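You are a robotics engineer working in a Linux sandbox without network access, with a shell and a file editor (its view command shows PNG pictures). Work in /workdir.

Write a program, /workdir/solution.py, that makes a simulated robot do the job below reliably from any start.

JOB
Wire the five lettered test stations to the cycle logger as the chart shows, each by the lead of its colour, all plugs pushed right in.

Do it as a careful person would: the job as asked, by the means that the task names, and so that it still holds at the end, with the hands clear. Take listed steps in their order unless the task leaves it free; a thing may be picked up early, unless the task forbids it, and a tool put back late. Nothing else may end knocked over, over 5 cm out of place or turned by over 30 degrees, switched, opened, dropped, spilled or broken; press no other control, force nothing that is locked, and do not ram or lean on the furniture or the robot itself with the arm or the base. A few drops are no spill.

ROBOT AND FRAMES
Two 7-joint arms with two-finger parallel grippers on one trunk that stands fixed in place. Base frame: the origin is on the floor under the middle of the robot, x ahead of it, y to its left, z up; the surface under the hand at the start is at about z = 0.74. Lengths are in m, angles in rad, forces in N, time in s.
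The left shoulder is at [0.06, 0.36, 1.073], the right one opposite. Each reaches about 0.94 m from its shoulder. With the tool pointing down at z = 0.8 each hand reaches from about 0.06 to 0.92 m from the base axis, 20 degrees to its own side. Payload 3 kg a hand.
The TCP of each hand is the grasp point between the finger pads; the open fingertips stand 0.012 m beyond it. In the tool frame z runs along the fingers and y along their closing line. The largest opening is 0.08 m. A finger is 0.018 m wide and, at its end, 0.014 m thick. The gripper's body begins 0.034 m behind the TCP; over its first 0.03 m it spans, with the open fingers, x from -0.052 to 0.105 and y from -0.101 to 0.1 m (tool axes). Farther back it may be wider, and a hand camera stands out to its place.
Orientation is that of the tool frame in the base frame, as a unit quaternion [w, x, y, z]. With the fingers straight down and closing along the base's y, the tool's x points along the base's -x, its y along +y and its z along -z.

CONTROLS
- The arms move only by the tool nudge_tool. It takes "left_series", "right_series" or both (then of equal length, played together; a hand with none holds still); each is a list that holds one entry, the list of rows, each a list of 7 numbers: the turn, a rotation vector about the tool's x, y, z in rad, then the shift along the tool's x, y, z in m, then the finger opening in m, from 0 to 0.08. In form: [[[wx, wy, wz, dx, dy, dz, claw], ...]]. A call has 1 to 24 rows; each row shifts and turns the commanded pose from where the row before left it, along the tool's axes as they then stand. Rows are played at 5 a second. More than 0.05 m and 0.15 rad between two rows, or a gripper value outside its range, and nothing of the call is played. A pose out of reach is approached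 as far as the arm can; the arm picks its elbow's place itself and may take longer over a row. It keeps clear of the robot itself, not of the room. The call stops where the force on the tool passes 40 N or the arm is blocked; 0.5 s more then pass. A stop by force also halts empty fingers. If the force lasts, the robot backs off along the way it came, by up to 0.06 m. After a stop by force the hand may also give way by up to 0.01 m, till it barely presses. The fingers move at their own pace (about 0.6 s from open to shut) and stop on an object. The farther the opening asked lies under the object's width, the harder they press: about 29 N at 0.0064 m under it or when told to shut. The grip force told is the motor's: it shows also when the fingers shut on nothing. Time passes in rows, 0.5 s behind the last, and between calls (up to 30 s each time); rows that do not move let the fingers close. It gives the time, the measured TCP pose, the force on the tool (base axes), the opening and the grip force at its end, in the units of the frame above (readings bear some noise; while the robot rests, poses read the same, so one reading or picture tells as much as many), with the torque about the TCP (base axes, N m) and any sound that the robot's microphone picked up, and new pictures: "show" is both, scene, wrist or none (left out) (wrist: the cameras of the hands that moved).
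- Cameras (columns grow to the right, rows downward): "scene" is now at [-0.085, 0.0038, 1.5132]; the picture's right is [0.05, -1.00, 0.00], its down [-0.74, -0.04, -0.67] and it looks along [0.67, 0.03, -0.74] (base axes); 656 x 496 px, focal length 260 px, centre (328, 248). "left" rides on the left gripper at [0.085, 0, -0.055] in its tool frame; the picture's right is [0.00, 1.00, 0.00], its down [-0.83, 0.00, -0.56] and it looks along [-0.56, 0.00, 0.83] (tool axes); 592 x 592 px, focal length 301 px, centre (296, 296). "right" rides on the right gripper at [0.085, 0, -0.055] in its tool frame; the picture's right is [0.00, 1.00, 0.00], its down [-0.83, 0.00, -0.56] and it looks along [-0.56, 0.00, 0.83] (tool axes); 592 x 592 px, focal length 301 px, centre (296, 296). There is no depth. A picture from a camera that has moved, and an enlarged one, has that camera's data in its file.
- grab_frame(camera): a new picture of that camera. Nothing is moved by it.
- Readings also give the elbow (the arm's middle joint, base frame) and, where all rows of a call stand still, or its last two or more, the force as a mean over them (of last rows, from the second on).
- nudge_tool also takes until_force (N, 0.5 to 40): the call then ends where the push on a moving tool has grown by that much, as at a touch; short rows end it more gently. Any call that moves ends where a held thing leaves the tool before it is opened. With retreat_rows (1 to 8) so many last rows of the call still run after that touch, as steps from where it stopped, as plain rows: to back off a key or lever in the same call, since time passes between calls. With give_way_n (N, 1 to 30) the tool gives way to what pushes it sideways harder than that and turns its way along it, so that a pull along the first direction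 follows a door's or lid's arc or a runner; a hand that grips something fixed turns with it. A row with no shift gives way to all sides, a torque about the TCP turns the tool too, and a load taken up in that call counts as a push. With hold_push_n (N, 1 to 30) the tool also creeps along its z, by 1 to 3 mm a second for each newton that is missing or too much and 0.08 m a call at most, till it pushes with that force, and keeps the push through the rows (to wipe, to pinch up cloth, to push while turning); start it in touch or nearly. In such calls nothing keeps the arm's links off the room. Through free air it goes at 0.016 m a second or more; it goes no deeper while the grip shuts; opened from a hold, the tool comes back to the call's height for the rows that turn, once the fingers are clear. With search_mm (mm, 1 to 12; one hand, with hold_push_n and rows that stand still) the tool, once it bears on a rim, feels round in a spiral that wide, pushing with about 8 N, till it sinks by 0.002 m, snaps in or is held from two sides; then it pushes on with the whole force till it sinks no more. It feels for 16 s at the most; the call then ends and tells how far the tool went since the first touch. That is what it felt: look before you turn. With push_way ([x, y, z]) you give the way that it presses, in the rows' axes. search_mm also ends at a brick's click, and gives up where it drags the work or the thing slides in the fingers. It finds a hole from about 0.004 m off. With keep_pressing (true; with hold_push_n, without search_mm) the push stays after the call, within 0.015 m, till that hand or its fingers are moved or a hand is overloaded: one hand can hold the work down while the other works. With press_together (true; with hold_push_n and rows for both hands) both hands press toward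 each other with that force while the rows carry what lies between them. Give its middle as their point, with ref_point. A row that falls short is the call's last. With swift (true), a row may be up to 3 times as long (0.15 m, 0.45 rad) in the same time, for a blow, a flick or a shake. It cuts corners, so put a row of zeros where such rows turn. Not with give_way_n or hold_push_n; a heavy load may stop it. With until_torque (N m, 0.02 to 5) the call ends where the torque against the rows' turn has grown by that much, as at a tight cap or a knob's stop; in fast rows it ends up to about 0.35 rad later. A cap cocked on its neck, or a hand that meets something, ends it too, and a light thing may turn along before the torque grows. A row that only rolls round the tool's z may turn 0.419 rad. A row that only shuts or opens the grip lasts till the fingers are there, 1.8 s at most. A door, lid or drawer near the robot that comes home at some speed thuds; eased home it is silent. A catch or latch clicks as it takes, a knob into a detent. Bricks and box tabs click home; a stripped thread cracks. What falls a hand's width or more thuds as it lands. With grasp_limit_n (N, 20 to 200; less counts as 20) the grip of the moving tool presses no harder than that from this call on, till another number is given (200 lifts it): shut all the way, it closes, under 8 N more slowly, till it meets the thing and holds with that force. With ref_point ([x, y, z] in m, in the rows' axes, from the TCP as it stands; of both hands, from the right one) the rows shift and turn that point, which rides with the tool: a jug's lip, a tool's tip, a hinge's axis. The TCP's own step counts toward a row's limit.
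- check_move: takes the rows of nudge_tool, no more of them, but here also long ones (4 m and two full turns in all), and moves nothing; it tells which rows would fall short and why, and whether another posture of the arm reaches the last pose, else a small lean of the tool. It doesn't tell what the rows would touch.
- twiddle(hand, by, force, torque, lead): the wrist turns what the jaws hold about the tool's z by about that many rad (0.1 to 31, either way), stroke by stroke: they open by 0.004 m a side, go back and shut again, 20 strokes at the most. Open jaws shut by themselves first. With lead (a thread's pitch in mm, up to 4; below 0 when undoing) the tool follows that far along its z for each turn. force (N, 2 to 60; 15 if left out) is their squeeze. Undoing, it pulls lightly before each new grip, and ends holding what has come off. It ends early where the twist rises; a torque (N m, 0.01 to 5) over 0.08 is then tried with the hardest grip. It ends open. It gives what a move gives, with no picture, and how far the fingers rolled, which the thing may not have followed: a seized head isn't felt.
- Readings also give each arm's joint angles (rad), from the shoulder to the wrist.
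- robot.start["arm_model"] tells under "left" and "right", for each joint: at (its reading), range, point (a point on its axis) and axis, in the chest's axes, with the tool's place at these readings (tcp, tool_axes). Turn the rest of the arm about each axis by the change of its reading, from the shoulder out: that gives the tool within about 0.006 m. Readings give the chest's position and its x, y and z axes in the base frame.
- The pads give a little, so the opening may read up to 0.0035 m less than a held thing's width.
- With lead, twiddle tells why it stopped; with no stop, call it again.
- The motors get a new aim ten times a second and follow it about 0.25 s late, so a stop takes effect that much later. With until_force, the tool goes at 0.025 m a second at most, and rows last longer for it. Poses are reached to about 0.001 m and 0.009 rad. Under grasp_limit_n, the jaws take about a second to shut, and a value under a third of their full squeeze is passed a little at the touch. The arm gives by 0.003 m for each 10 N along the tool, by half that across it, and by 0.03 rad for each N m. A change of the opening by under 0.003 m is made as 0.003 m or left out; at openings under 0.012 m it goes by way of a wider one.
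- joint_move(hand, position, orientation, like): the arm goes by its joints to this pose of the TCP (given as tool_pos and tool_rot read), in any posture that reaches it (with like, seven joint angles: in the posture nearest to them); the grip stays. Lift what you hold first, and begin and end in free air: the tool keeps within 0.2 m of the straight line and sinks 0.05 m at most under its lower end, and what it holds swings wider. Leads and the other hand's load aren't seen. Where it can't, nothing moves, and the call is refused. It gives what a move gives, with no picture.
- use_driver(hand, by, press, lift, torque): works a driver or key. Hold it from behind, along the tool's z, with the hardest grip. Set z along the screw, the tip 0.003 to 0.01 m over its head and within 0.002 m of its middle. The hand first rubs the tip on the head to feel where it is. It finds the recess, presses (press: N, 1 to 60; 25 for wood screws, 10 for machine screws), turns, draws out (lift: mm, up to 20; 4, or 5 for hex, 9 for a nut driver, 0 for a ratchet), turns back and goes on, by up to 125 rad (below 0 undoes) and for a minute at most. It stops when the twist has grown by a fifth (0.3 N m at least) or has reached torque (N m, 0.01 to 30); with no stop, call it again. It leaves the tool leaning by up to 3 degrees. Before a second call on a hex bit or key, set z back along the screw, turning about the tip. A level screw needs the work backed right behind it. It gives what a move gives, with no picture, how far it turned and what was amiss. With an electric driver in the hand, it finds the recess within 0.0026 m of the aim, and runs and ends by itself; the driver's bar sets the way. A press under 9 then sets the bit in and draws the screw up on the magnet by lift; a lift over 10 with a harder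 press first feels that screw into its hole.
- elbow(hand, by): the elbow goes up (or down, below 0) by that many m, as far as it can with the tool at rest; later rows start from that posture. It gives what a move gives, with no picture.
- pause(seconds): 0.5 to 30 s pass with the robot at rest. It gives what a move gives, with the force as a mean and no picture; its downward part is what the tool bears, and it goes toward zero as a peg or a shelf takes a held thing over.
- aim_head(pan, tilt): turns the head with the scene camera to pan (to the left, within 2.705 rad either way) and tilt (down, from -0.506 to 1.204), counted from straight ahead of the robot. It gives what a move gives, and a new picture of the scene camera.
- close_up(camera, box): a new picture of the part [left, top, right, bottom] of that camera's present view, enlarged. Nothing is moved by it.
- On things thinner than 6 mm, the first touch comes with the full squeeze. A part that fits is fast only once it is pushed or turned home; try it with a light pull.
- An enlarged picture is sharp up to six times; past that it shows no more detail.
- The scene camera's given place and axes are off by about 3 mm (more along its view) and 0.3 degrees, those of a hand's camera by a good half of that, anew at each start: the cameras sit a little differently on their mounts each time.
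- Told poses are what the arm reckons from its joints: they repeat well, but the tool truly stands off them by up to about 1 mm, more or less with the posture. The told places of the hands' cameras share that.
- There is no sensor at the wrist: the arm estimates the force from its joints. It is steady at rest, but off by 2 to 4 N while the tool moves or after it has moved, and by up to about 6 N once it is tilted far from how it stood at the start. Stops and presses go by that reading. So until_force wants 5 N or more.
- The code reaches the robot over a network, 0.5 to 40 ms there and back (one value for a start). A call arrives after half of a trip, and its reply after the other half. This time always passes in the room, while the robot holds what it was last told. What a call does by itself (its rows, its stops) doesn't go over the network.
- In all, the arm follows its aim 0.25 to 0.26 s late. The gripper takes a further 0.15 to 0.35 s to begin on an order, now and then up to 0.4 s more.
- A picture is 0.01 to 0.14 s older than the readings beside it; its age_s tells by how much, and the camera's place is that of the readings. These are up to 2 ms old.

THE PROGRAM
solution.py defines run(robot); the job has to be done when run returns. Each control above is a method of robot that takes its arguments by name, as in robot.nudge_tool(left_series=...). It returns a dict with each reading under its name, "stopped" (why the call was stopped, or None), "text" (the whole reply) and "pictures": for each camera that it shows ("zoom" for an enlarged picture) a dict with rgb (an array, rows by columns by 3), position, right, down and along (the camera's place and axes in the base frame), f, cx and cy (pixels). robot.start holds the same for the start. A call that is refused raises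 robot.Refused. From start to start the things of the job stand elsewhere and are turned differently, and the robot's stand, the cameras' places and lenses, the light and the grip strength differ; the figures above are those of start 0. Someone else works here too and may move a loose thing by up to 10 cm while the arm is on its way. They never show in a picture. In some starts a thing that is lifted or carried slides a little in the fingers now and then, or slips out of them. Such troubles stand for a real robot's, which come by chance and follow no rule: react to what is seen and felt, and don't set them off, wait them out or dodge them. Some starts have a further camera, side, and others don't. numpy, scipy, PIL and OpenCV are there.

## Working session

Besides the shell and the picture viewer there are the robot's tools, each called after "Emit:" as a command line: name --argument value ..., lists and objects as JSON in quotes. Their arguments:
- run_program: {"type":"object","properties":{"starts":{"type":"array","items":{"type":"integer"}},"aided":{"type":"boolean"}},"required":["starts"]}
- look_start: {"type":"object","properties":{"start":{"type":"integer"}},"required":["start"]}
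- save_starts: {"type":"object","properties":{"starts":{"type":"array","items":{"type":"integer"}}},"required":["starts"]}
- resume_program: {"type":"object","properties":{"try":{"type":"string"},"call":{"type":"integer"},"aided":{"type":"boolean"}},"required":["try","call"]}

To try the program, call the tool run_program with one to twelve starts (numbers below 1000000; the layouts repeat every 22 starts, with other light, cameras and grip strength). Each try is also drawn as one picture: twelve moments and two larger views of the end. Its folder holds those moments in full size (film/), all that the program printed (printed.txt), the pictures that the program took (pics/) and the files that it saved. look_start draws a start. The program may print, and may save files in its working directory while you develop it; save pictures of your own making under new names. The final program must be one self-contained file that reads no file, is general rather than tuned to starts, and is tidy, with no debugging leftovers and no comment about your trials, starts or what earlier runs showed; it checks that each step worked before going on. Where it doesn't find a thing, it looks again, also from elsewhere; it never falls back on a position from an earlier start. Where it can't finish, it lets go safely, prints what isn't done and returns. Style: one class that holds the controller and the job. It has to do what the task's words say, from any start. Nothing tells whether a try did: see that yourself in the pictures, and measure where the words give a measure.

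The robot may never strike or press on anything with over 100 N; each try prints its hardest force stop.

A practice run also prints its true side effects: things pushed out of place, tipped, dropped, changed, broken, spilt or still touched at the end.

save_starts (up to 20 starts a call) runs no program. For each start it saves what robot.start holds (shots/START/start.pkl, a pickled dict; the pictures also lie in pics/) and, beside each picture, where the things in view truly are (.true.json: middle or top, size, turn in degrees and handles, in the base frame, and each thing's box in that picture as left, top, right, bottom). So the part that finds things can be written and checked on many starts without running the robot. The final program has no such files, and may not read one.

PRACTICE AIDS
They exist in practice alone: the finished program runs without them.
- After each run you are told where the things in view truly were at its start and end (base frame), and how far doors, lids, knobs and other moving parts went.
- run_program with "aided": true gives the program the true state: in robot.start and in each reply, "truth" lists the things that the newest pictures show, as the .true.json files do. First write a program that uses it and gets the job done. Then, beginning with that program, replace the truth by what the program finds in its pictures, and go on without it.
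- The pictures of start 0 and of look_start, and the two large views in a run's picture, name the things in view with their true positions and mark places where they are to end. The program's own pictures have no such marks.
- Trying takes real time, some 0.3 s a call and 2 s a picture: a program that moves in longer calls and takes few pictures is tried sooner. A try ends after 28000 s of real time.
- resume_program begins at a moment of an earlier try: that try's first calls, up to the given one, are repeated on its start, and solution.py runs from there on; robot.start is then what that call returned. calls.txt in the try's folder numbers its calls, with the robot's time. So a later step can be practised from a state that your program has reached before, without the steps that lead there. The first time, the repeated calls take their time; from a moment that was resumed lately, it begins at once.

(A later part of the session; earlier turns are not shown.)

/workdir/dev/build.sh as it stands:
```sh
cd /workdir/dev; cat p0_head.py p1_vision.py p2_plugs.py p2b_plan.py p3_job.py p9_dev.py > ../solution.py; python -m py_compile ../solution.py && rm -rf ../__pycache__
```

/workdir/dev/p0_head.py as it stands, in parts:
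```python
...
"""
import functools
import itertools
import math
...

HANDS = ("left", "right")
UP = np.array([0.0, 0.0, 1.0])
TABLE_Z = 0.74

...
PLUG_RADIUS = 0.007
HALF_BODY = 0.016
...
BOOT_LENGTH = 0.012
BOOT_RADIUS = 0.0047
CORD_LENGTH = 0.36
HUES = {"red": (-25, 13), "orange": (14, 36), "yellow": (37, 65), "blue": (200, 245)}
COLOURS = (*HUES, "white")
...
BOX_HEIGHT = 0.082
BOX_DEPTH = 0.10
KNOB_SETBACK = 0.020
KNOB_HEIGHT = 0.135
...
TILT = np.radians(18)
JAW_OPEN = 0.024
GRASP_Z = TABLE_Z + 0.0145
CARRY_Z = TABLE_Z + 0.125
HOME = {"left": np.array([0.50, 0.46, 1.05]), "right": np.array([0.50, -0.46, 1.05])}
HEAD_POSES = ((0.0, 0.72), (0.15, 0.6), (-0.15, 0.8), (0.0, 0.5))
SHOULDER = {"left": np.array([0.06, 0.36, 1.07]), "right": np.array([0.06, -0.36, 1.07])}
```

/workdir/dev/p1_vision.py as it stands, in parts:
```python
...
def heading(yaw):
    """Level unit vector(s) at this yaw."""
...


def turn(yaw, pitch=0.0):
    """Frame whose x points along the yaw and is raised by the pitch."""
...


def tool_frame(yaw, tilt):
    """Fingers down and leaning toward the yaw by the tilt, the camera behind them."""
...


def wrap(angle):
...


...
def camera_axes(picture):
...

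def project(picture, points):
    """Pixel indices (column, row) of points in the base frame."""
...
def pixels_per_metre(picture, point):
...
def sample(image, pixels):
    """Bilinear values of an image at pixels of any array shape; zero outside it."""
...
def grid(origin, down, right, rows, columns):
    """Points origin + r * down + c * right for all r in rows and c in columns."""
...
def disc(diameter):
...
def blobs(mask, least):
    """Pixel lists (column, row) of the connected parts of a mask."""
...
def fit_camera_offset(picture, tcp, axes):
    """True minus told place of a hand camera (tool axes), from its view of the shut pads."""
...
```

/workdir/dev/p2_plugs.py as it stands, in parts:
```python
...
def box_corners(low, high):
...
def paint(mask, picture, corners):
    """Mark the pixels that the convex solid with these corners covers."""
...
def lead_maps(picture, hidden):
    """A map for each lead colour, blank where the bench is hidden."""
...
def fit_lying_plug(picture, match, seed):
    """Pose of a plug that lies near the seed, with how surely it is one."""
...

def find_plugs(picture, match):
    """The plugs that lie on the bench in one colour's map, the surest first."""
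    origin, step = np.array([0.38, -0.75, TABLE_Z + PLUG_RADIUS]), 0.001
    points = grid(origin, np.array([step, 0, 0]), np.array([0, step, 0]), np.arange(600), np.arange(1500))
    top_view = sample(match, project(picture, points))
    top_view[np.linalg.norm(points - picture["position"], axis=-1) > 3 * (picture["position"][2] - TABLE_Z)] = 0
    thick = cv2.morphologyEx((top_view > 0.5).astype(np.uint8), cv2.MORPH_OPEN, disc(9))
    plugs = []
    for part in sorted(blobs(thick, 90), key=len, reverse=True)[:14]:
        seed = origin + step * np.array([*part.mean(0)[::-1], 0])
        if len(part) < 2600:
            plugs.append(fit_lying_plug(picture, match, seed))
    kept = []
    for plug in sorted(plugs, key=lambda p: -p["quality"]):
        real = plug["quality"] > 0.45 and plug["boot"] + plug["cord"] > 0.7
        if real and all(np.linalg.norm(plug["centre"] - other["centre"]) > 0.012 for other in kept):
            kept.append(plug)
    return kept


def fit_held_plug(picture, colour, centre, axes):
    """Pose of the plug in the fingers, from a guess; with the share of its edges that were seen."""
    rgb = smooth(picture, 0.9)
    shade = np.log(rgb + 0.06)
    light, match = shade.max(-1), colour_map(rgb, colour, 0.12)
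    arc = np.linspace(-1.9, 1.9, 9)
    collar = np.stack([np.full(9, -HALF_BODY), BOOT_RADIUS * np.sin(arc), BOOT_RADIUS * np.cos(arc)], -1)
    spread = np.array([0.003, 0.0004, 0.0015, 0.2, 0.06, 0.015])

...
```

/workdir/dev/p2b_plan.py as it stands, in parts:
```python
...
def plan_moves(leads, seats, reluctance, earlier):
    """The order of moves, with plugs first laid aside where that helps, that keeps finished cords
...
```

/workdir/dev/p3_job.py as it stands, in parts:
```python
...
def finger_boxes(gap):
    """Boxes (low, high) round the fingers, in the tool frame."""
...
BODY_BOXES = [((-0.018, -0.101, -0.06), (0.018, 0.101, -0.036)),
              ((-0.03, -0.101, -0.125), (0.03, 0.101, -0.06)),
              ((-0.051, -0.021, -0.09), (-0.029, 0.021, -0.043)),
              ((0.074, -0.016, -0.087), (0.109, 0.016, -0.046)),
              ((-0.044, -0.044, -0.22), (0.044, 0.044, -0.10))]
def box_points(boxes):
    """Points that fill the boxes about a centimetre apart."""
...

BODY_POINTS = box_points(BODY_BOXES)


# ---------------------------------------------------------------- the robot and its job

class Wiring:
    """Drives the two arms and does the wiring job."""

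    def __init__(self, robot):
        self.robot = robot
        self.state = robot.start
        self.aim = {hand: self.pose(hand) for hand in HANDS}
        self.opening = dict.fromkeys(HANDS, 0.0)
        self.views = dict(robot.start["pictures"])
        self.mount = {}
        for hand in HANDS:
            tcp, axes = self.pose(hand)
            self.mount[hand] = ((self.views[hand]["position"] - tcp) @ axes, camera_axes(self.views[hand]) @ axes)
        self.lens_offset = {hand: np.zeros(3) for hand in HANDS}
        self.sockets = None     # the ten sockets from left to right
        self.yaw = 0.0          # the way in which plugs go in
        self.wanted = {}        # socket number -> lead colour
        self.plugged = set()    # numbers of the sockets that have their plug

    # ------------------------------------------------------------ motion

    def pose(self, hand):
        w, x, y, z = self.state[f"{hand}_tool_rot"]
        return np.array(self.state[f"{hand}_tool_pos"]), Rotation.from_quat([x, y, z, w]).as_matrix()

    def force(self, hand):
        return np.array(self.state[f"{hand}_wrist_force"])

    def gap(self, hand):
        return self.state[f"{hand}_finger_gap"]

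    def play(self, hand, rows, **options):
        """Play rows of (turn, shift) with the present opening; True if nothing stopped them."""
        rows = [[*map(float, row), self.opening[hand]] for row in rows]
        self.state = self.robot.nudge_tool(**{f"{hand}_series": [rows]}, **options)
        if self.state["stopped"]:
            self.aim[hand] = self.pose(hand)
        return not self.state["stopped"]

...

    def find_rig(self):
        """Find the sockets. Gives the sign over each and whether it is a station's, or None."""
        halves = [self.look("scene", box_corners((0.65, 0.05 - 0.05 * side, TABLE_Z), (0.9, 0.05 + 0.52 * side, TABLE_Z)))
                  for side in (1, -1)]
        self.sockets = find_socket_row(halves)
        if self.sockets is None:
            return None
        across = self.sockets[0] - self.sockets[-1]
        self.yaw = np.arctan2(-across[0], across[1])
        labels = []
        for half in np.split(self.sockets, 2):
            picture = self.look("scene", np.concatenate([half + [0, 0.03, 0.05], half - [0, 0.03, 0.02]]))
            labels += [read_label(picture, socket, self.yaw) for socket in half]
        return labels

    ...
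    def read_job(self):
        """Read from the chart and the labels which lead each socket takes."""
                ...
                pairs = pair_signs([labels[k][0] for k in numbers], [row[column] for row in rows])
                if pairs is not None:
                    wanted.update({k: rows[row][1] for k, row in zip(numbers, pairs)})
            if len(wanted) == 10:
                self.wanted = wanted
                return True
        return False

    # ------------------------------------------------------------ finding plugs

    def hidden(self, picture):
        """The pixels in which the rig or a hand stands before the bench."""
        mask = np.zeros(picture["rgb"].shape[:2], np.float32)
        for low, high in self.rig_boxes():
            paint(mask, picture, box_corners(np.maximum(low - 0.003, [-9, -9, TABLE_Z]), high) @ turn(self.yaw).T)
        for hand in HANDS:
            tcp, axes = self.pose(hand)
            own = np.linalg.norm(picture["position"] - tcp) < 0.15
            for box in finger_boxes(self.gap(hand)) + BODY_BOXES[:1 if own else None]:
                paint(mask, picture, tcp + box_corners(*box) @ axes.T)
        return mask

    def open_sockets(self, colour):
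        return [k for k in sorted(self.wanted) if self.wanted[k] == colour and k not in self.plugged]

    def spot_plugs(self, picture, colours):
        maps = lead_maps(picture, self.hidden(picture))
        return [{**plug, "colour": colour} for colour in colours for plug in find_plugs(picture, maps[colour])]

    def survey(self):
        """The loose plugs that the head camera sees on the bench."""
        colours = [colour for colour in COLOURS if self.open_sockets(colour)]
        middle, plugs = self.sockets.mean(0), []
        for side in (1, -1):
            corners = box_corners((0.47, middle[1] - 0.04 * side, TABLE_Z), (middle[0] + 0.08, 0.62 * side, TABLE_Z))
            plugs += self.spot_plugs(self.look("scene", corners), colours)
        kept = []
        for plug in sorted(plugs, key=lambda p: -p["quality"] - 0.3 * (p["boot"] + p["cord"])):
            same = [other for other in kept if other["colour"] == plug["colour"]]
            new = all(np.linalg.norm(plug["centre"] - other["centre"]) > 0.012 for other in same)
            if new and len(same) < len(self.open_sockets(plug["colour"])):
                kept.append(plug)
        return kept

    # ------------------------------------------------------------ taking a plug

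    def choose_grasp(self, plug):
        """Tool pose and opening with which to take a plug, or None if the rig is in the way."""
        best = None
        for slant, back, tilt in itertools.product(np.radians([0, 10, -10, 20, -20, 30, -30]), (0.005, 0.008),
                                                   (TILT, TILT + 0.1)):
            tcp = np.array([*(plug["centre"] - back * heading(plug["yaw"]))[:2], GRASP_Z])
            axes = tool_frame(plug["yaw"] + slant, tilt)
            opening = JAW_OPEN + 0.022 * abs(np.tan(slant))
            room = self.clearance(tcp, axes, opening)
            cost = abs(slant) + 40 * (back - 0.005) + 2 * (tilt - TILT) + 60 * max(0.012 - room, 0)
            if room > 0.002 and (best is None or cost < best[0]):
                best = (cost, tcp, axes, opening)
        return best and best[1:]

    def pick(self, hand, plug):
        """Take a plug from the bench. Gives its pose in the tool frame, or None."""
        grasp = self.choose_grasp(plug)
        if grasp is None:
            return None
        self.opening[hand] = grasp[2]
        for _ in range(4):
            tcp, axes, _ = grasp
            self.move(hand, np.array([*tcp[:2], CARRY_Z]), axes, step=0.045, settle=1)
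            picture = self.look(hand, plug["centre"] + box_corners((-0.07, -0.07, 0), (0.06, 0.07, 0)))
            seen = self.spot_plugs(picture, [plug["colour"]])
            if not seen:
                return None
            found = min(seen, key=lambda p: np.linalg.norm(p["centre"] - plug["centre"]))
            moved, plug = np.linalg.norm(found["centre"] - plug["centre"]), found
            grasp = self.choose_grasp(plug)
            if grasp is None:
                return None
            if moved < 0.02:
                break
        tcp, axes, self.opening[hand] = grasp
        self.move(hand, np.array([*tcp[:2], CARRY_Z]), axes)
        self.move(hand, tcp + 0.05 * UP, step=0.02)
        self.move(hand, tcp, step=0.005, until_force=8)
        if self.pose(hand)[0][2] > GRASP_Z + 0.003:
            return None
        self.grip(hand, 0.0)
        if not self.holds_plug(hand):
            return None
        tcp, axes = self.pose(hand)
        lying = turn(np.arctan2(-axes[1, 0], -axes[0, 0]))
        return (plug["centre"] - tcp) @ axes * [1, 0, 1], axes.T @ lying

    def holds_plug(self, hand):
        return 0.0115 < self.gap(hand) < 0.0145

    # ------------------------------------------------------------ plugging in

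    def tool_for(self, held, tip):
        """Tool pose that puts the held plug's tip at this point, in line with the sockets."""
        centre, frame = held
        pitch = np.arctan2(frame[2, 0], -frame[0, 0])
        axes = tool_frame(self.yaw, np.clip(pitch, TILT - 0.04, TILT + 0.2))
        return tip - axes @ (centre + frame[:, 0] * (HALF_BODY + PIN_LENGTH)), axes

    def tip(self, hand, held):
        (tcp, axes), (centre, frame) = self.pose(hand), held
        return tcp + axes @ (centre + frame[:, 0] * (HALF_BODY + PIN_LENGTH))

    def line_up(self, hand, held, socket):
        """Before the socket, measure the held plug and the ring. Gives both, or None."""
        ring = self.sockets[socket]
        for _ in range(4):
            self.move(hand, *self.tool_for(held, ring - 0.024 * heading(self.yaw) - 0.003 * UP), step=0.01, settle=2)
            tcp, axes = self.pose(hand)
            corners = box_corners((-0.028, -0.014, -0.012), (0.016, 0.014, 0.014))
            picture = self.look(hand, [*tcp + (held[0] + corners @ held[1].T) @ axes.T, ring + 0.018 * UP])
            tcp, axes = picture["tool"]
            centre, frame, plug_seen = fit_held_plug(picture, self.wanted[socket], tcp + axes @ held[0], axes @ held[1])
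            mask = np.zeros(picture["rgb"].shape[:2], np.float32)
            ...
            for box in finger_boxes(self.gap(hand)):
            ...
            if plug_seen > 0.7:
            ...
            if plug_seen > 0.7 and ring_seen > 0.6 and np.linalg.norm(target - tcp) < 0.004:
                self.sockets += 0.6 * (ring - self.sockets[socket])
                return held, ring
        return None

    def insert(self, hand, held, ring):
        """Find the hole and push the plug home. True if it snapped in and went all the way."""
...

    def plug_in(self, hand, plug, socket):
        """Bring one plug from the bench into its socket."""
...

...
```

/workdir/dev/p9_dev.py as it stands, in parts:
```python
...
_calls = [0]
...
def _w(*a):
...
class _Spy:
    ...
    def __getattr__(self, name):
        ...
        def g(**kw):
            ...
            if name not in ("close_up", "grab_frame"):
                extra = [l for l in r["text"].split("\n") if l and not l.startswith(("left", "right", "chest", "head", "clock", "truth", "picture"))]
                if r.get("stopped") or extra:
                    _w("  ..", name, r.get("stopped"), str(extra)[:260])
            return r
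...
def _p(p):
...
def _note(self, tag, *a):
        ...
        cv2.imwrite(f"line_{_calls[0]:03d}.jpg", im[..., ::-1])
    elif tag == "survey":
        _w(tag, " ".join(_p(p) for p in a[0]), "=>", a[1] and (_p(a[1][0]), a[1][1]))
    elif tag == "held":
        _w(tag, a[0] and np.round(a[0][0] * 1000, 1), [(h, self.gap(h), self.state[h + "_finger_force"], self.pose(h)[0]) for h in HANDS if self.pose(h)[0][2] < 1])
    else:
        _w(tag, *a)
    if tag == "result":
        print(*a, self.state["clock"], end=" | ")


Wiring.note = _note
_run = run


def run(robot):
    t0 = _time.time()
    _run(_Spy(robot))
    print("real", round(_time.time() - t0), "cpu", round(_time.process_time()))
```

```bash
cd /workdir/dev && python - <<'E'
s=open('p0_head.py').read()
s=s.replace("import functools\n","import collections\nimport functools\n")
s=s.replace("""JAW_OPEN = 0.024
GRASP_Z = TABLE_Z + 0.0145
CARRY_Z = TABLE_Z + 0.125
""","""JAW_OPEN = 0.024
CARRY_Z = TABLE_Z + 0.125
CLEAR_Z = TABLE_Z + 0.19
SNAG_FORCE = 11
""")
s=s.replace("CORD_LENGTH = 0.36\n","CORD_RADIUS = 0.002\nCORD_LENGTH = 0.36\n")
s=s.replace("HANDS = (\"left\", \"right\")\n","HANDS = (\"left\", \"right\")\nSIDE = {\"left\": 1, \"right\": -1}\n")
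open('p0_head.py','w').write(s)

s=open('p2_plugs.py').read()
a=s.index('def find_plugs'); b=s.index('def fit_held_plug')
s=s[:a]+'''def find_plugs(picture, maps, colours):
    """The plugs of these colours that lie on the bench, the surest first."""
    origin, step = np.array([0.38, -0.75, TABLE_Z + PLUG_RADIUS]), 0.001
    points = grid(origin, np.array([step, 0, 0]), np.array([0, step, 0]), np.arange(600), np.arange(1500))
    pixels = project(picture, points)
    pixels[np.linalg.norm(points - picture["position"], axis=-1) > 3 * (picture["position"][2] - TABLE_Z)] = -9
    top_views = {colour: (sample(maps[colour], pixels) > 0.5).astype(np.uint8) for colour in COLOURS}
    plugs = []
    for colour in colours:
        others = cv2.dilate(sum(view for name, view in top_views.items() if name != colour), disc(3)) > 0
        mended = top_views[colour] | cv2.morphologyEx(top_views[colour], cv2.MORPH_CLOSE, disc(11)) & others
        for part in sorted(blobs(cv2.morphologyEx(mended, cv2.MORPH_OPEN, disc(9)), 90), key=len, reverse=True)[:14]:
            if len(part) < 2600:
                seed = origin + step * np.array([*part.mean(0)[::-1], 0])
                plugs.append({**fit_lying_plug(picture, maps[colour], seed), "colour": colour})
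    return distinct([plug for plug in plugs if plug["quality"] > 0.45 and plug["boot"] + plug["cord"] > 0.7])


def distinct(plugs):
    """The surest of each group of sightings that are one plug, the surest first."""
    kept = []
    for plug in sorted(plugs, key=lambda p: -p["quality"] - 0.3 * (p["boot"] + p["cord"])):
        if all(np.linalg.norm(plug["centre"] - other["centre"]) > 0.012 for other in kept):
            kept.append(plug)
    return kept


def trace_cord(picture, match, start, yaw, length):
    """Follow a cord from a point of it along the yaw: its points, 5 mm apart, and its yaw at each."""
    ridge = cv2.GaussianBlur(match, (0, 0), 0.001 * pixels_per_metre(picture, start))
    bends, reach = np.linspace(-0.6, 0.6, 25), np.linspace(0.004, 0.018, 15)[:, None]
    point, line = np.array([*start[:2], TABLE_Z + CORD_RADIUS]), []
    for _ in range(int(length / 0.005)):
        rays = point + heading(yaw + bends)[:, None] * reach
        score = sample(ridge, project(picture, rays)).mean(1) * (1 - 0.5 * bends ** 2)
        if score.max() < 0.15:
            break
        yaw += bends[score.argmax()]
        point = point + 0.005 * heading(yaw)
        line.append((point, yaw))
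    return line


def cover(sights, colours, centre, yaw, half_length, half_width, spared=0.0):
    """Square millimetres that leads of these colours take up of a patch of the bench, a middle
    stripe of the spared half width left out. Each sight is a picture with its colour maps."""
    across = np.arange(-half_width, half_width + 1e-6, 0.001)
    points = grid(np.array([*centre[:2], TABLE_Z + 0.004]), heading(yaw), heading(yaw + np.pi / 2),
                  np.arange(-half_length, half_length + 1e-6, 0.002), across[np.abs(across) >= spared])
    seen = [sample(maps[colour], project(picture, points)) for picture, maps in sights for colour in colours]
    return 2.0 * (np.max(seen, 0) > 0.5).sum()


'''+s[b:]
open('p2_plugs.py','w').write(s)

s=open('p3_job.py').read()
head=s[:s.index('# ---------------------------------------------------------------- the robot and its job')]
head=head.replace('''BODY_POINTS = box_points(BODY_BOXES)
''','''BODY_POINTS = box_points(BODY_BOXES)


def bench_level(axes):
    """Height of the TCP at which the fingertips, so turned, touch the bench."""
    return TABLE_Z - 0.012 * axes[2, 2] + 0.009 * abs(axes[2, 0])


def tool_yaw(axes):
    return np.arctan2(-axes[1, 0], -axes[0, 0])


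def in_reach(hand, tcp, axes):
    """Whether an arm gets to this pose in its usual posture."""
    x, y, _ = tcp - 0.2 * axes[:, 2] - SHOULDER[hand]
    return np.hypot(x, y) < 0.78 and -2.2 < SIDE[hand] * (tool_yaw(axes) - np.arctan2(y, x)) < 1.8


# A way to take hold of a lead. behind is how far behind the middle of the plug the fingers are,
# yaw the way in which the lead runs toward the plug once they have shut on it.
Grasp = collections.namedtuple("Grasp", "cost tcp axes opening behind yaw")
''')
rig=s[s.index('    def find_rig(self):'):s.index('    # ------------------------------------------------------------ finding plugs')]
new=head+'''# ---------------------------------------------------------------- the robot and its job

class Wiring:
    """Drives the two arms and does the wiring job."""

    def __init__(self, robot):
        self.robot = robot
        self.state = robot.start
        self.aim = {hand: self.pose(hand) for hand in HANDS}
        self.opening = dict.fromkeys(HANDS, 0.0)
        self.views = dict(robot.start["pictures"])
        self.mount = {}
        for hand in HANDS:
            tcp, axes = self.pose(hand)
            self.mount[hand] = ((self.views[hand]["position"] - tcp) @ axes, camera_axes(self.views[hand]) @ axes)
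        self.lens_offset = {camera: np.zeros(3) for camera in (*HANDS, "scene")}
        self.home_posture = {}
        self.sockets = None     # the ten sockets from left to right
        self.yaw = 0.0          # the way in which plugs go in
        self.wanted = {}        # socket number -> lead colour
        self.plugged = {}       # socket number -> its measured middle, once it has its plug
        self.sights = []        # the head camera's newest pictures of the bench, with their colour maps
        self.plan = []
        self.laid_aside = collections.Counter()
        self.failures = collections.Counter()

    # ------------------------------------------------------------ motion

    def pose(self, hand):
        w, x, y, z = self.state[f"{hand}_tool_rot"]
        return np.array(self.state[f"{hand}_tool_pos"]), Rotation.from_quat([x, y, z, w]).as_matrix()

    def force(self, hand):
        return np.array(self.state[f"{hand}_wrist_force"])

    def gap(self, hand):
        return self.state[f"{hand}_finger_gap"]

    def play(self, hand, rows, **options):
        """Play rows of (turn, shift) with the present opening; True if nothing stopped them."""
        rows = [[*map(float, row), self.opening[hand]] for row in rows]
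        self.state = self.robot.nudge_tool(**{f"{hand}_series": [rows]}, **options)
        if self.state["stopped"]:
            self.aim[hand] = self.pose(hand)
        return not self.state["stopped"]

    def move(self, hand, position, axes=None, step=0.035, settle=0, **options):
        """Go straight to a pose; True if nothing stopped the hand."""
        start, start_axes = self.aim[hand]
        axes = start_axes if axes is None else axes
        shift, spin = position - start, Rotation.from_matrix(start_axes.T @ axes).as_rotvec()
        count = int(max(np.linalg.norm(shift) / step, np.linalg.norm(spin) / 0.12)) + 1
        frames = start_axes @ Rotation.from_rotvec(np.outer(np.arange(count) / count, spin)).as_matrix()
        rows = [[*spin / count, *shift @ frame / count] for frame in frames] + [np.zeros(6)] * settle
        self.aim[hand] = (np.array(position), axes)
        return all(self.play(hand, rows[k:k + 24], **options) for k in range(0, len(rows), 24))

    def shift(self, hand, by, **options):
        return self.move(hand, self.aim[hand][0] + by, **options)

    def glide(self, hand, position, axes=None):
        """Go slowly to a pose and stop if anything holds the hand back; True if it got there."""
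        return self.move(hand, position, axes, step=0.02, until_force=SNAG_FORCE)

    def fly(self, hand, position, axes):
        """Take the empty hand to a pose in free air, turning it by way of straight ahead."""
        start, start_axes = self.aim[hand]
        if abs(tool_yaw(axes) - tool_yaw(start_axes)) > 2.5:
            self.move(hand, (start + position) / 2, tool_frame(0, 0), step=0.045)
        self.move(hand, position, axes, step=0.045, settle=1)
        self.note("fly", np.array(self.pose(hand)[0]) - position, hand)
        self.aim[hand] = self.pose(hand)

    def above(self, hand, z):
        return np.array([*self.aim[hand][0][:2], z])

    def lower(self, hand, z):
        """Feel down to a height just over the bench; True if the hand got there."""
        if self.move(hand, self.above(hand, z + 0.006), step=0.01, until_force=8):
            self.move(hand, self.above(hand, z), step=0.0006, until_force=6)
        return self.pose(hand)[0][2] < z + 0.003

    def grip(self, hand, opening):
        self.opening[hand] = opening
        self.play(hand, [np.zeros(6)])

    def let_go(self, hand):
        """Open the fingers and take the hand up out of the leads, round a cord that catches it."""
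        self.grip(hand, max(JAW_OPEN, self.gap(hand)))
        for left in (0.0, 0.04, -0.08, 0.04):
            if self.aim[hand][0][2] > CARRY_Z - 0.002 or self.glide(hand, self.above(hand, CARRY_Z)):
                break
            self.glide(hand, self.above(hand, max(self.aim[hand][0][2] - 0.025, TABLE_Z + 0.04)))
            self.glide(hand, self.aim[hand][0] + turn(self.yaw) @ [-0.03, left, 0])
        self.move(hand, self.above(hand, max(CLEAR_Z, self.aim[hand][0][2])))

    def go_home(self, hand):
        """Take a raised, empty hand aside, out of the head camera's view of the bench."""
        for _ in range(3):
            if np.linalg.norm(self.pose(hand)[0] - HOME[hand]) > 0.003:
                self.fly(hand, HOME[hand], tool_frame(0, 0))
        posture = self.state[f"{hand}_joint angles"]
        usual = self.home_posture.setdefault(hand, posture)
        if np.abs(np.subtract(posture, usual)).max() > 0.5:
            self.note("posture", posture, usual)
            try:
                self.state = self.robot.joint_move(hand=hand, position=HOME[hand].tolist(),
                                                   orientation=[0.0, 0.0, 1.0, 0.0], like=list(usual))
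            except self.robot.Refused:
                return
            self.aim[hand] = self.pose(hand)

    # ------------------------------------------------------------ cameras

    def view(self, camera):
        """Where a camera stands now and what lens it has, without a new picture."""
        if camera == "scene":
            return self.views[camera]
        (tcp, axes), (place, turned) = self.pose(camera), self.mount[camera]
        right, down, along = turned @ axes.T
        return {**self.views[camera], "position": tcp + axes @ place, "right": right, "down": down, "along": along}

    def look(self, camera, points):
        """A new picture, enlarged round the points, with the camera's true place.
        That of a hand camera also gives the tool's pose."""
        view = self.view(camera)
        size = np.array(view["rgb"].shape[1::-1])
        pixels = np.clip(project(view, points), 0, size)
        half = size / 2 * np.clip((np.ptp(pixels, axis=0) / size).max(), 1 / 6, 1)
        middle = np.clip((pixels.min(0) + pixels.max(0)) / 2, half, size - half)
        box = [int(v) for v in (*middle - half, *middle + half)]
        picture = dict(self.robot.close_up(camera=camera, box=box)["pictures"]["zoom"])
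        for key in ("position", "right", "down", "along"):
            picture[key] = np.array(picture[key], float)
        axes = np.eye(3)
        if camera != "scene":
            place, turned = self.mount[camera]
            axes = Rotation.from_matrix(camera_axes(picture).T @ turned).as_matrix()
            picture["tool"] = (picture["position"] - axes @ place, axes)
        picture["position"] += axes @ self.lens_offset[camera]
        return picture

    def look_down(self, hand, point, width=0.1):
        """A picture of the bench round a point, from nearly straight above."""
        axes = tool_frame(self.yaw, -0.12)
        eye = np.array([*point[:2], TABLE_Z + 0.26]) - 0.06 * heading(self.yaw)
        tcp = eye - axes @ self.mount[hand][0]
        for _ in range(10):
            tcp -= 0.015 * heading(self.yaw) * (not in_reach(hand, tcp, axes))
        self.fly(hand, tcp, axes)
        return self.look(hand, point + box_corners((-0.14, -width, 0), (0.06, width, 0)))

    def aim_head(self, pan, tilt):
        self.state = self.robot.aim_head(pan=pan, tilt=tilt)
        self.views["scene"] = self.state["pictures"]["scene"]

    def calibrate(self, hand):
        """Find where the hand's camera truly sits, by the shut pads."""
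        self.grip(hand, 0.0)
        for attempt in range(3):
            self.move(hand, HOME[hand], tool_frame(0.4 * attempt, 0), settle=2)
            tcp, axes = self.pose(hand)
            picture = self.look(hand, tcp + box_corners((0.009, -0.019, -0.012), (0.009, 0.019, 0.016)) @ axes.T)
            offset, quality = fit_camera_offset(picture, *picture["tool"])
            if quality > 0.3:
                self.lens_offset[hand] = offset
                break
        self.opening[hand] = JAW_OPEN
        self.move(hand, HOME[hand], tool_frame(0, 0))

    # ------------------------------------------------------------ the rig and the chart

    def rig_point(self, socket, ahead=0.0, left=0.0, up=0.0):
        return self.sockets[socket] + turn(self.yaw) @ [ahead, left, up]

    def depth(self, point):
        """How far a point lies in front of the rig."""
        return (self.sockets.mean(0) - point) @ heading(self.yaw)

    def rig_boxes(self):
        """Boxes (low, high) round the rig and then round each of its plugs, in the rig's axes."""
        row = self.sockets @ turn(self.yaw)
        face, left, right = row[:, 0].mean(), row[0, 1] + 0.034, row[-1, 1] - 0.034
        boxes = [((face, right, TABLE_Z), (face + BOX_DEPTH, left, TABLE_Z + BOX_HEIGHT)),
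                 ((face + KNOB_SETBACK, right, TABLE_Z), (face + BOX_DEPTH, left, TABLE_Z + KNOB_HEIGHT))]
        reach = np.array([2 * HALF_BODY + BOOT_LENGTH, PLUG_RADIUS, PLUG_RADIUS])
        return np.array(boxes + [(row[k] - reach, row[k] + reach * [0, 1, 1]) for k in self.plugged])

    def clearance(self, tcp, axes, gap):
        """How far the hand stays from the rig and its plugs on its way down to this pose."""
        points = (tcp + np.concatenate([BODY_POINTS, box_points(finger_boxes(gap))]) @ axes.T) @ turn(self.yaw)
        low, high = self.rig_boxes().transpose(1, 0, 2)[:, :, None]
        return np.maximum(low * [1, 1, 0] - points, points - high).max(-1).min()

'''+rig+'''    # ------------------------------------------------------------ finding plugs

    def sight(self, picture, boxes=None):
        """The picture with its colour maps, blank where the rig or a hand stands before the bench."""
        mask = np.zeros(picture["rgb"].shape[:2], np.float32)
        for low, high in self.rig_boxes()[:boxes]:
            paint(mask, picture, box_corners(low - 0.002, high) @ turn(self.yaw).T)
        for hand in HANDS:
            tcp, axes = self.pose(hand)
            own = np.linalg.norm(picture["position"] - tcp) < 0.15
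            for box in finger_boxes(self.gap(hand)) + BODY_BOXES[:1 if own else None]:
                paint(mask, picture, tcp + box_corners(*box) @ axes.T)
        return picture, lead_maps(picture, mask)

    def open_sockets(self, colour):
        return [k for k in sorted(self.wanted) if self.wanted[k] == colour and k not in self.plugged]

    def nearest_hand(self, *points):
        return min(HANDS, key=lambda hand: max(np.linalg.norm(point - SHOULDER[hand]) for point in points))

    def survey(self):
        """The loose plugs that the head camera sees on the bench, by colour and from left to right."""
        middle = self.sockets.mean(0)
        self.sights = [self.sight(self.look("scene", box_corners((middle[0] - 0.27, middle[1] - 0.04 * side, TABLE_Z),
                                                                 (middle[0] + 0.08, 0.62 * side, TABLE_Z))))
                       for side in (1, -1)]
        colours = [colour for colour in COLOURS if self.open_sockets(colour)]
        seen = distinct([plug for sight in self.sights for plug in find_plugs(*sight, colours)])
        return {colour: [plug for plug in seen if plug["colour"] == colour][:len(self.open_sockets(colour))]
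                for colour in colours}

    def sight_plug(self, hand, plug):
        """Look at a plug from above. Gives it as it lies now, or None, and the sight."""
        for _ in range(3):
            sight = self.sight(self.look_down(hand, plug["centre"]))
            seen = find_plugs(*sight, [plug["colour"]])
            if not seen:
                break
            found = min(seen, key=lambda other: np.linalg.norm(other["centre"] - plug["centre"]))
            moved, plug = np.linalg.norm(found["centre"] - plug["centre"]), found
            if moved < 0.025:
                return plug, sight
        return None, sight

    # ------------------------------------------------------------ taking hold

    def grasps(self, hand, colour, sights, point, yaw, behind, tilts, flips=(0,)):
        """The ways to put the fingers round a lead at a point where it runs along the yaw."""
        radius = PLUG_RADIUS if behind < HALF_BODY + BOOT_LENGTH else CORD_RADIUS
        others = [other for other in COLOURS if other != colour]
        for slant in np.radians([0, 15, -15, 30, -30, 42, -42]):
            opening = JAW_OPEN + 3 * radius * abs(np.tan(slant))
            half = opening / 2 + 0.0155
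            under, near, own = sights and (
                cover(sights, others, point + 0.003 * heading(yaw + slant), yaw + slant, 0.011, half),
                cover(sights, others, point + 0.003 * heading(yaw + slant), yaw + slant, 0.016, half + 0.005),
                cover(sights, [colour], point, yaw + slant, 0.009, half, opening / 2 + 0.001)) or (0, 0, 0)
            for tilt, flip in itertools.product(tilts, flips):
                axes = tool_frame(yaw + slant + flip, tilt)
                tcp = np.array([*point[:2], bench_level(axes)])
                room = in_reach(hand, tcp, axes) and self.clearance(tcp, axes, opening)
                if room > 0.002:
                    cost = (abs(slant) + 2 * abs(tilt - tilts[0]) + 60 * max(0.012 - room, 0)
                            + 3 * min((under + own) / 25, 1) + 0.01 * near)
                    yield Grasp(cost, tcp, axes, opening, behind, wrap(yaw + slant))

    def plug_grasp(self, hand, plug, sights):
        """The best grasp on a plug's body from which it can be plugged in, or None."""
        found = [grasp._replace(cost=grasp.cost + 60 * abs(behind - 0.005)) for behind in (0.003, 0.005, 0.008, 0.011)
                 for grasp in self.grasps(hand, plug["colour"], sights, plug["centre"] - behind * heading(plug["yaw"]),
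                                          plug["yaw"], behind, (TILT, TILT + 0.1))]
        return min(found, key=lambda grasp: grasp.cost, default=None)

    def tow_grasp(self, hand, plug, sight, least):
        """The best grasp on a plug or its cord, at least so far behind its middle, or None."""
        back = -heading(plug["yaw"])
        spots = [(plug["centre"] + behind * back, plug["yaw"], behind) for behind in (0.005, 0.014)]
        line = trace_cord(sight[0], sight[1][plug["colour"]], plug["centre"] + 0.025 * back, plug["yaw"] + np.pi, 0.17)
        spots += [(line[k][0], line[k - 1][1] + np.pi, 0.03 + 0.005 * k) for k in range(3, len(line) - 1, 2)]
        found = [grasp._replace(cost=grasp.cost + 14 * behind + 2 * (behind < least) + 0.5 * abs(tool_yaw(grasp.axes)))
                 for point, yaw, behind in spots if self.depth(point) < 0.26
                 for grasp in self.grasps(hand, plug["colour"], [sight], point, yaw, behind, (0.0, TILT), (0, np.pi))]
        self.note("trace", sight, line)
        return min(found, key=lambda grasp: grasp.cost, default=None)

    def take(self, hand, grasp):
        """Go down from above and shut the fingers; True if they then hold what they should."""
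        self.opening[hand] = grasp.opening
        self.fly(hand, np.array([*grasp.tcp[:2], CLEAR_Z]), grasp.axes)
        self.move(hand, np.array([*grasp.tcp[:2], CARRY_Z - 0.02]), grasp.axes, until_force=SNAG_FORCE)
        on_plug = grasp.behind < HALF_BODY + BOOT_LENGTH
        down = self.lower(hand, grasp.tcp[2] + (0.001 if on_plug else -0.0015))
        self.note("down", self.pose(hand)[0] - grasp.tcp, self.force(hand), self.state[hand + "_joint angles"])
        if self.pose(hand)[0][2] > grasp.tcp[2] + 0.0035:
            return False
        if self.state["stopped"] or not on_plug:
            self.aim[hand] = self.pose(hand)
            self.shift(hand, 0.0008 * UP)
        self.grip(hand, 0.0)
        self.note("grip", self.gap(hand), self.state[hand + "_finger_force"], self.pose(hand)[0] - grasp.tcp, self.force(hand))
        return self.holds_plug(hand) if on_plug else 0.0008 < self.gap(hand) < 0.011

    def holds_plug(self, hand):
        return 0.0115 < self.gap(hand) < 0.0145

    # ------------------------------------------------------------ moving plugs about the bench

    def place_cost(self, hand, colour, centre, yaw):
        """How bad a place on the bench is for taking a plug from it later."""
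        others = [other for other in COLOURS if other != colour]
        room = self.clearance(np.array([*centre[:2], TABLE_Z + 0.015]), tool_frame(yaw, TILT), JAW_OPEN)
        return (0.01 * cover(self.sights, others, centre, yaw, 0.015, 0.03)
                + 0.005 * cover(self.sights, others, centre, yaw, 0.03, 0.042)
                + 80 * max(0.03 - room, 0) + 60 * max(self.depth(centre) - 0.2, 0) + abs(wrap(yaw - self.yaw)))

    def tow(self, hand, plug, sight):
        """Draw a plug that can't be taken as it lies to a free place, by its body or its cord."""
        grasp = self.tow_grasp(hand, plug, sight, 0.03 * (self.failures[plug["colour"]] // 2))
        self.note("grasp", sight, plug, grasp)
        if grasp is None:
            return False
        options = []
        for way, length in itertools.product(self.yaw + np.radians(np.arange(-90, 91, 15)), (0.04, 0.06, 0.08, 0.11)):
            swing = wrap(way - grasp.yaw)
            tcp, axes = grasp.tcp - length * heading(way) + 0.005 * UP, turn(swing) @ grasp.axes
            path = [(grasp.tcp + share * (tcp - grasp.tcp), turn(share * swing) @ grasp.axes) for share in (0.3, 0.6, 1)]
            if all(in_reach(hand, *pose) and self.clearance(*pose, grasp.opening) > 0.002 for pose in path):
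                cost = self.place_cost(hand, plug["colour"], tcp + grasp.behind * heading(way), way)
                options.append((cost + 0.5 * abs(swing) + 3 * length, tcp, axes))
        if not options or not self.take(hand, grasp):
            return False
        _, tcp, axes = min(options, key=lambda option: option[0])
        self.note("tow", _, tcp - grasp.tcp, np.degrees(tool_yaw(axes)))
        self.shift(hand, 0.004 * UP)
        return self.glide(hand, tcp, axes)

    def carry(self, hand, tcp, axes):
        """Bring the held plug over the other leads to a pose; True if it got there in the fingers."""
        start, start_axes = self.aim[hand]
        back = start - 0.025 * heading(tool_yaw(start_axes)) + 0.008 * UP
        if self.clearance(back, start_axes, self.gap(hand)) > 0.002:
            self.glide(hand, back)
        return (self.holds_plug(hand) and self.glide(hand, self.above(hand, CARRY_Z))
                and self.glide(hand, np.array([*tcp[:2], CARRY_Z]), axes)
                and self.glide(hand, tcp) and self.holds_plug(hand))

    def set_down(self, hand, colour):
        """Lay a plug that is still in the fingers on a free place near by."""
        if not self.holds_plug(hand):
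            return
        tcp, axes = self.aim[hand]
        places = [tcp + turn(self.yaw) @ [ahead, left, 0] for ahead in np.arange(-0.09, 0.031, 0.03)
                  for left in np.arange(-0.06, 0.061, 0.02)]
        place = min(places, key=lambda point: self.place_cost(hand, colour, point, tool_yaw(axes))
                    + 8 * np.linalg.norm(point - tcp))
        self.glide(hand, place)
        self.lower(hand, bench_level(axes) + 0.002)

    # ------------------------------------------------------------ plugging in

'''+s[s.index('    def tool_for'):s.index('    def plug_in')].replace('''                self.sockets += 0.6 * (ring - self.sockets[socket])
''','''                correction = 0.6 * (ring - self.sockets[socket])
                self.sockets += correction
                self.lens_offset["scene"] += correction
''').replace("ring = self.sockets[socket]\n","ring = self.sockets[socket].copy()\n")+'''    def plug_in(self, hand, held, socket):
        """Bring the held plug into its socket; True if it went home."""
        if not self.carry(hand, *self.tool_for(held, self.rig_point(socket, -0.03))):
            return False
        for _ in range(3):
            lined = self.holds_plug(hand) and self.line_up(hand, held, socket)
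            if not lined:
                break
            held, ring = lined
            if self.insert(hand, held, ring):
                self.plugged[socket] = ring
                return True
            self.shift(hand, -(0.024 - self.depth(self.tip(hand, held))) * heading(self.yaw), step=0.003)
        return False

    # ------------------------------------------------------------ the job

    def next_move(self, plugs):
        """The plug to take next, and a socket's number or a point on the bench for it; or None."""
        axes, origin = turn(self.yaw), self.sockets[0]
        seat = {k: (-HALF_BODY, round((point - origin) @ axes[:, 1], 3), 0.0) for k, point in enumerate(self.sockets)}
        seats = {colour: [seat[k] for k in seat if self.wanted[k] == colour] for colour in COLOURS}
        leads, lying = {}, {}
        for colour in COLOURS:
            places = [seat[k] for k in self.plugged if self.wanted[k] == colour]
            for plug in plugs.get(colour, []):
                places.append((*((plug["centre"] - origin) @ axes)[:2].tolist(), float(wrap(plug["yaw"] - self.yaw))))
                lying[places[-1]] = plug
            if len(places) == 2:
                leads[colour] = tuple(sorted(places, key=lambda place: -place[1]))
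        if not any(place in lying for lead in leads.values() for place in lead):
            return None
        reluctance = {colour: 0.5 * self.laid_aside[colour] ** 2 for colour in COLOURS}
        cost, ((colour, end, goal), *self.plan) = plan_moves(leads, seats, reluctance, self.plan)
        self.note("plan", cost, [(colour, end, goal), *self.plan], seat)
        sockets = [k for k in seat if seat[k] == goal]
        return lying[leads[colour][end]], sockets[0] if sockets else origin + axes @ [*goal[:2], 0]

    def work_on(self, hand, plug, goal):
        """Take one plug to its goal, or else draw it to where it can be taken; True if that worked."""
        colour = plug["colour"]
        found, sight = self.sight_plug(hand, plug)
        grasp = found and goal is not None and self.plug_grasp(hand, found, [sight])
        if not grasp or grasp.cost > 3 or self.failures[colour] % 3 == 2:
            self.note("blocked", grasp and grasp.cost)
            return self.tow(hand, found or plug, sight)
        self.note("grasp", sight, found, grasp)
        if not self.take(hand, grasp):
            return False
        tcp, axes = self.pose(hand)
        held = ((found["centre"] - tcp) @ axes * [1, 0, 1], axes.T @ turn(tool_yaw(axes)))
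        if isinstance(goal, int):
            done = self.plug_in(hand, held, goal)
        else:
            self.laid_aside[colour] += 1
            axes = turn(self.yaw - tool_yaw(axes)) @ axes
            point = np.array([*(goal - axes @ held[0])[:2], TABLE_Z + 0.06])
            done = self.carry(hand, point, axes) and self.lower(hand, bench_level(axes) + 0.002)
        if not done:
            self.set_down(hand, colour)
        return done

    def do_job(self):
        for hand in HANDS:
            self.go_home(hand)
            self.calibrate(hand)
        if not self.read_job():
            print("Not done: the sockets and the chart could not be read.")
            return
        self.note("job", self.wanted, self.sockets[4], self.yaw, self.lens_offset)
        for _ in range(30):
            if len(self.plugged) == 10:
                break
            plugs = self.survey()
            self.note("survey", sum(plugs.values(), []))
            stuck = [plug for plug in sum(plugs.values(), []) if not any(self.plug_grasp(hand, plug, []) for hand in HANDS)]
            choice = (stuck[0], None) if stuck else self.next_move(plugs)
            if choice is None:
                break
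            plug, goal = choice
            hand = self.nearest_hand(plug["centre"], *([self.sockets[goal]] if isinstance(goal, int) else []))
            done = self.work_on(hand, plug, goal)
            self.failures[plug["colour"]] = 0 if done else self.failures[plug["colour"]] + 1
            self.note("result", hand, plug["colour"], goal, done)
            self.let_go(hand)
            self.go_home(hand)
        self.note("survey", sum(self.survey().values(), []))


def run(robot):
    Wiring(robot).do_job()
'''
open('p3_job.py','w').write(new)

s=open('p9_dev.py').read()
s=s.replace('''"clock", "truth", "picture"))]''','''"clock", "truth", "picture")) and "stops so far" not in l and l != "heard: snap"]''')
s=s.replace('''_w("  ..", name, r.get("stopped"), str(extra)[:260])''','''_w("  ..", name, r.get("stopped"), str([e for e in extra if str(r.get("stopped")) not in e])[:200], [(h, r[h + "_tool_pos"], r[h + "_wrist_force"]) for h in HANDS if h + "_series" in kw])''')
a=s.index('    elif tag == "survey":'); b=s.index('    else:\n        _w(tag, *a)')
s=s[:a]+'''    elif tag == "survey":
        _w(tag, " ".join(_p(p) for p in a[0]))
        pts = grid(np.array([self.sockets[0][0] + .08, .58, 0.745]), np.array([-.0016, 0, 0]), np.array([0, -.0016, 0]), np.arange(236), np.arange(670))
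        u, v = [sample(c["rgb"], project(c, pts)) for c, _ in self.sights]
        im = np.where((u.sum(-1) > 0)[..., None] & ((pts[..., 1:2] > self.sockets[4][1]) | (v.sum(-1) == 0)[..., None]), u, v).copy()
        for p in a[0]:
            q = [((pts[0, 0] - x)[1::-1] / .0016).astype(int) for x in (p["centre"], p["centre"] + .03 * heading(p["yaw"]))]
            cv2.line(im, tuple(q[0]), tuple(q[1]), (255, 0, 255), 1)
        cv2.imwrite(f"top_{_calls[0]:03d}.jpg", im[..., ::-1])
    elif tag == "plan":
        N = {v: "AB12345CDE"[k] for k, v in a[2].items()}
        _w(tag, round(a[0], 2), " ".join(f"{c[0]}{'LR'[e]}>{N.get(g) or '(%.2f)' % (g[1] + .225)}" for c, e, g in a[1]))
    elif tag == "trace":
        a[0][0]["trace"] = a[1]
    elif tag == "grasp":
        (c, maps), plug, g = a
        im = c["rgb"].copy()
        for p, _ in c.get("trace", []):
            cv2.circle(im, tuple(project(c, p).astype(int)), 2, (0, 0, 0), -1)
        q = project(c, np.array([plug["centre"], plug["centre"] + .03 * heading(plug["yaw"])])).astype(int)
        cv2.line(im, tuple(q[0]), tuple(q[1]), (255, 0, 255), 2)
        if g:
            for b in finger_boxes(g.opening)[::2]:
                k = box_corners((b[0][0], b[0][1], .012), (b[1][0], b[1][1], .012))
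                cv2.polylines(im, [cv2.convexHull(project(c, g.tcp + k @ g.axes.T).astype(np.int32))], True, (0, 255, 255), 2)
        cv2.imwrite(f"grasp_{_calls[0]:03d}.jpg", im[..., ::-1])
        _w(tag, _p(plug), g and f"cost {g.cost:.2f} behind {g.behind:.3f} yaw {np.degrees(tool_yaw(g.axes)):.0f} tilt {np.degrees(np.arccos(-g.axes[2, 2])):.0f}")
    elif tag == "fly":
        if np.linalg.norm(a[0]) > 0.003:
            _w(tag, *a)
'''+s[b:]
s=s.replace('''print(*a, self.state["clock"], end=" | ")''','''print(f"{a[1][0]}{'AB12345CDE'[a[2]] if isinstance(a[2], int) else 't' if a[2] is None else 'p'}{'' if a[3] else '!'}", end=" ")''')
s=s.replace('''print("real", round(_time.time() - t0), "cpu", round(_time.process_time()))''','''print("real", round(_time.time() - t0), "cpu", round(_time.process_time()))''')
open('p9_dev.py','w').write(s)
E
bash build.sh
```

```text
(no output)
```

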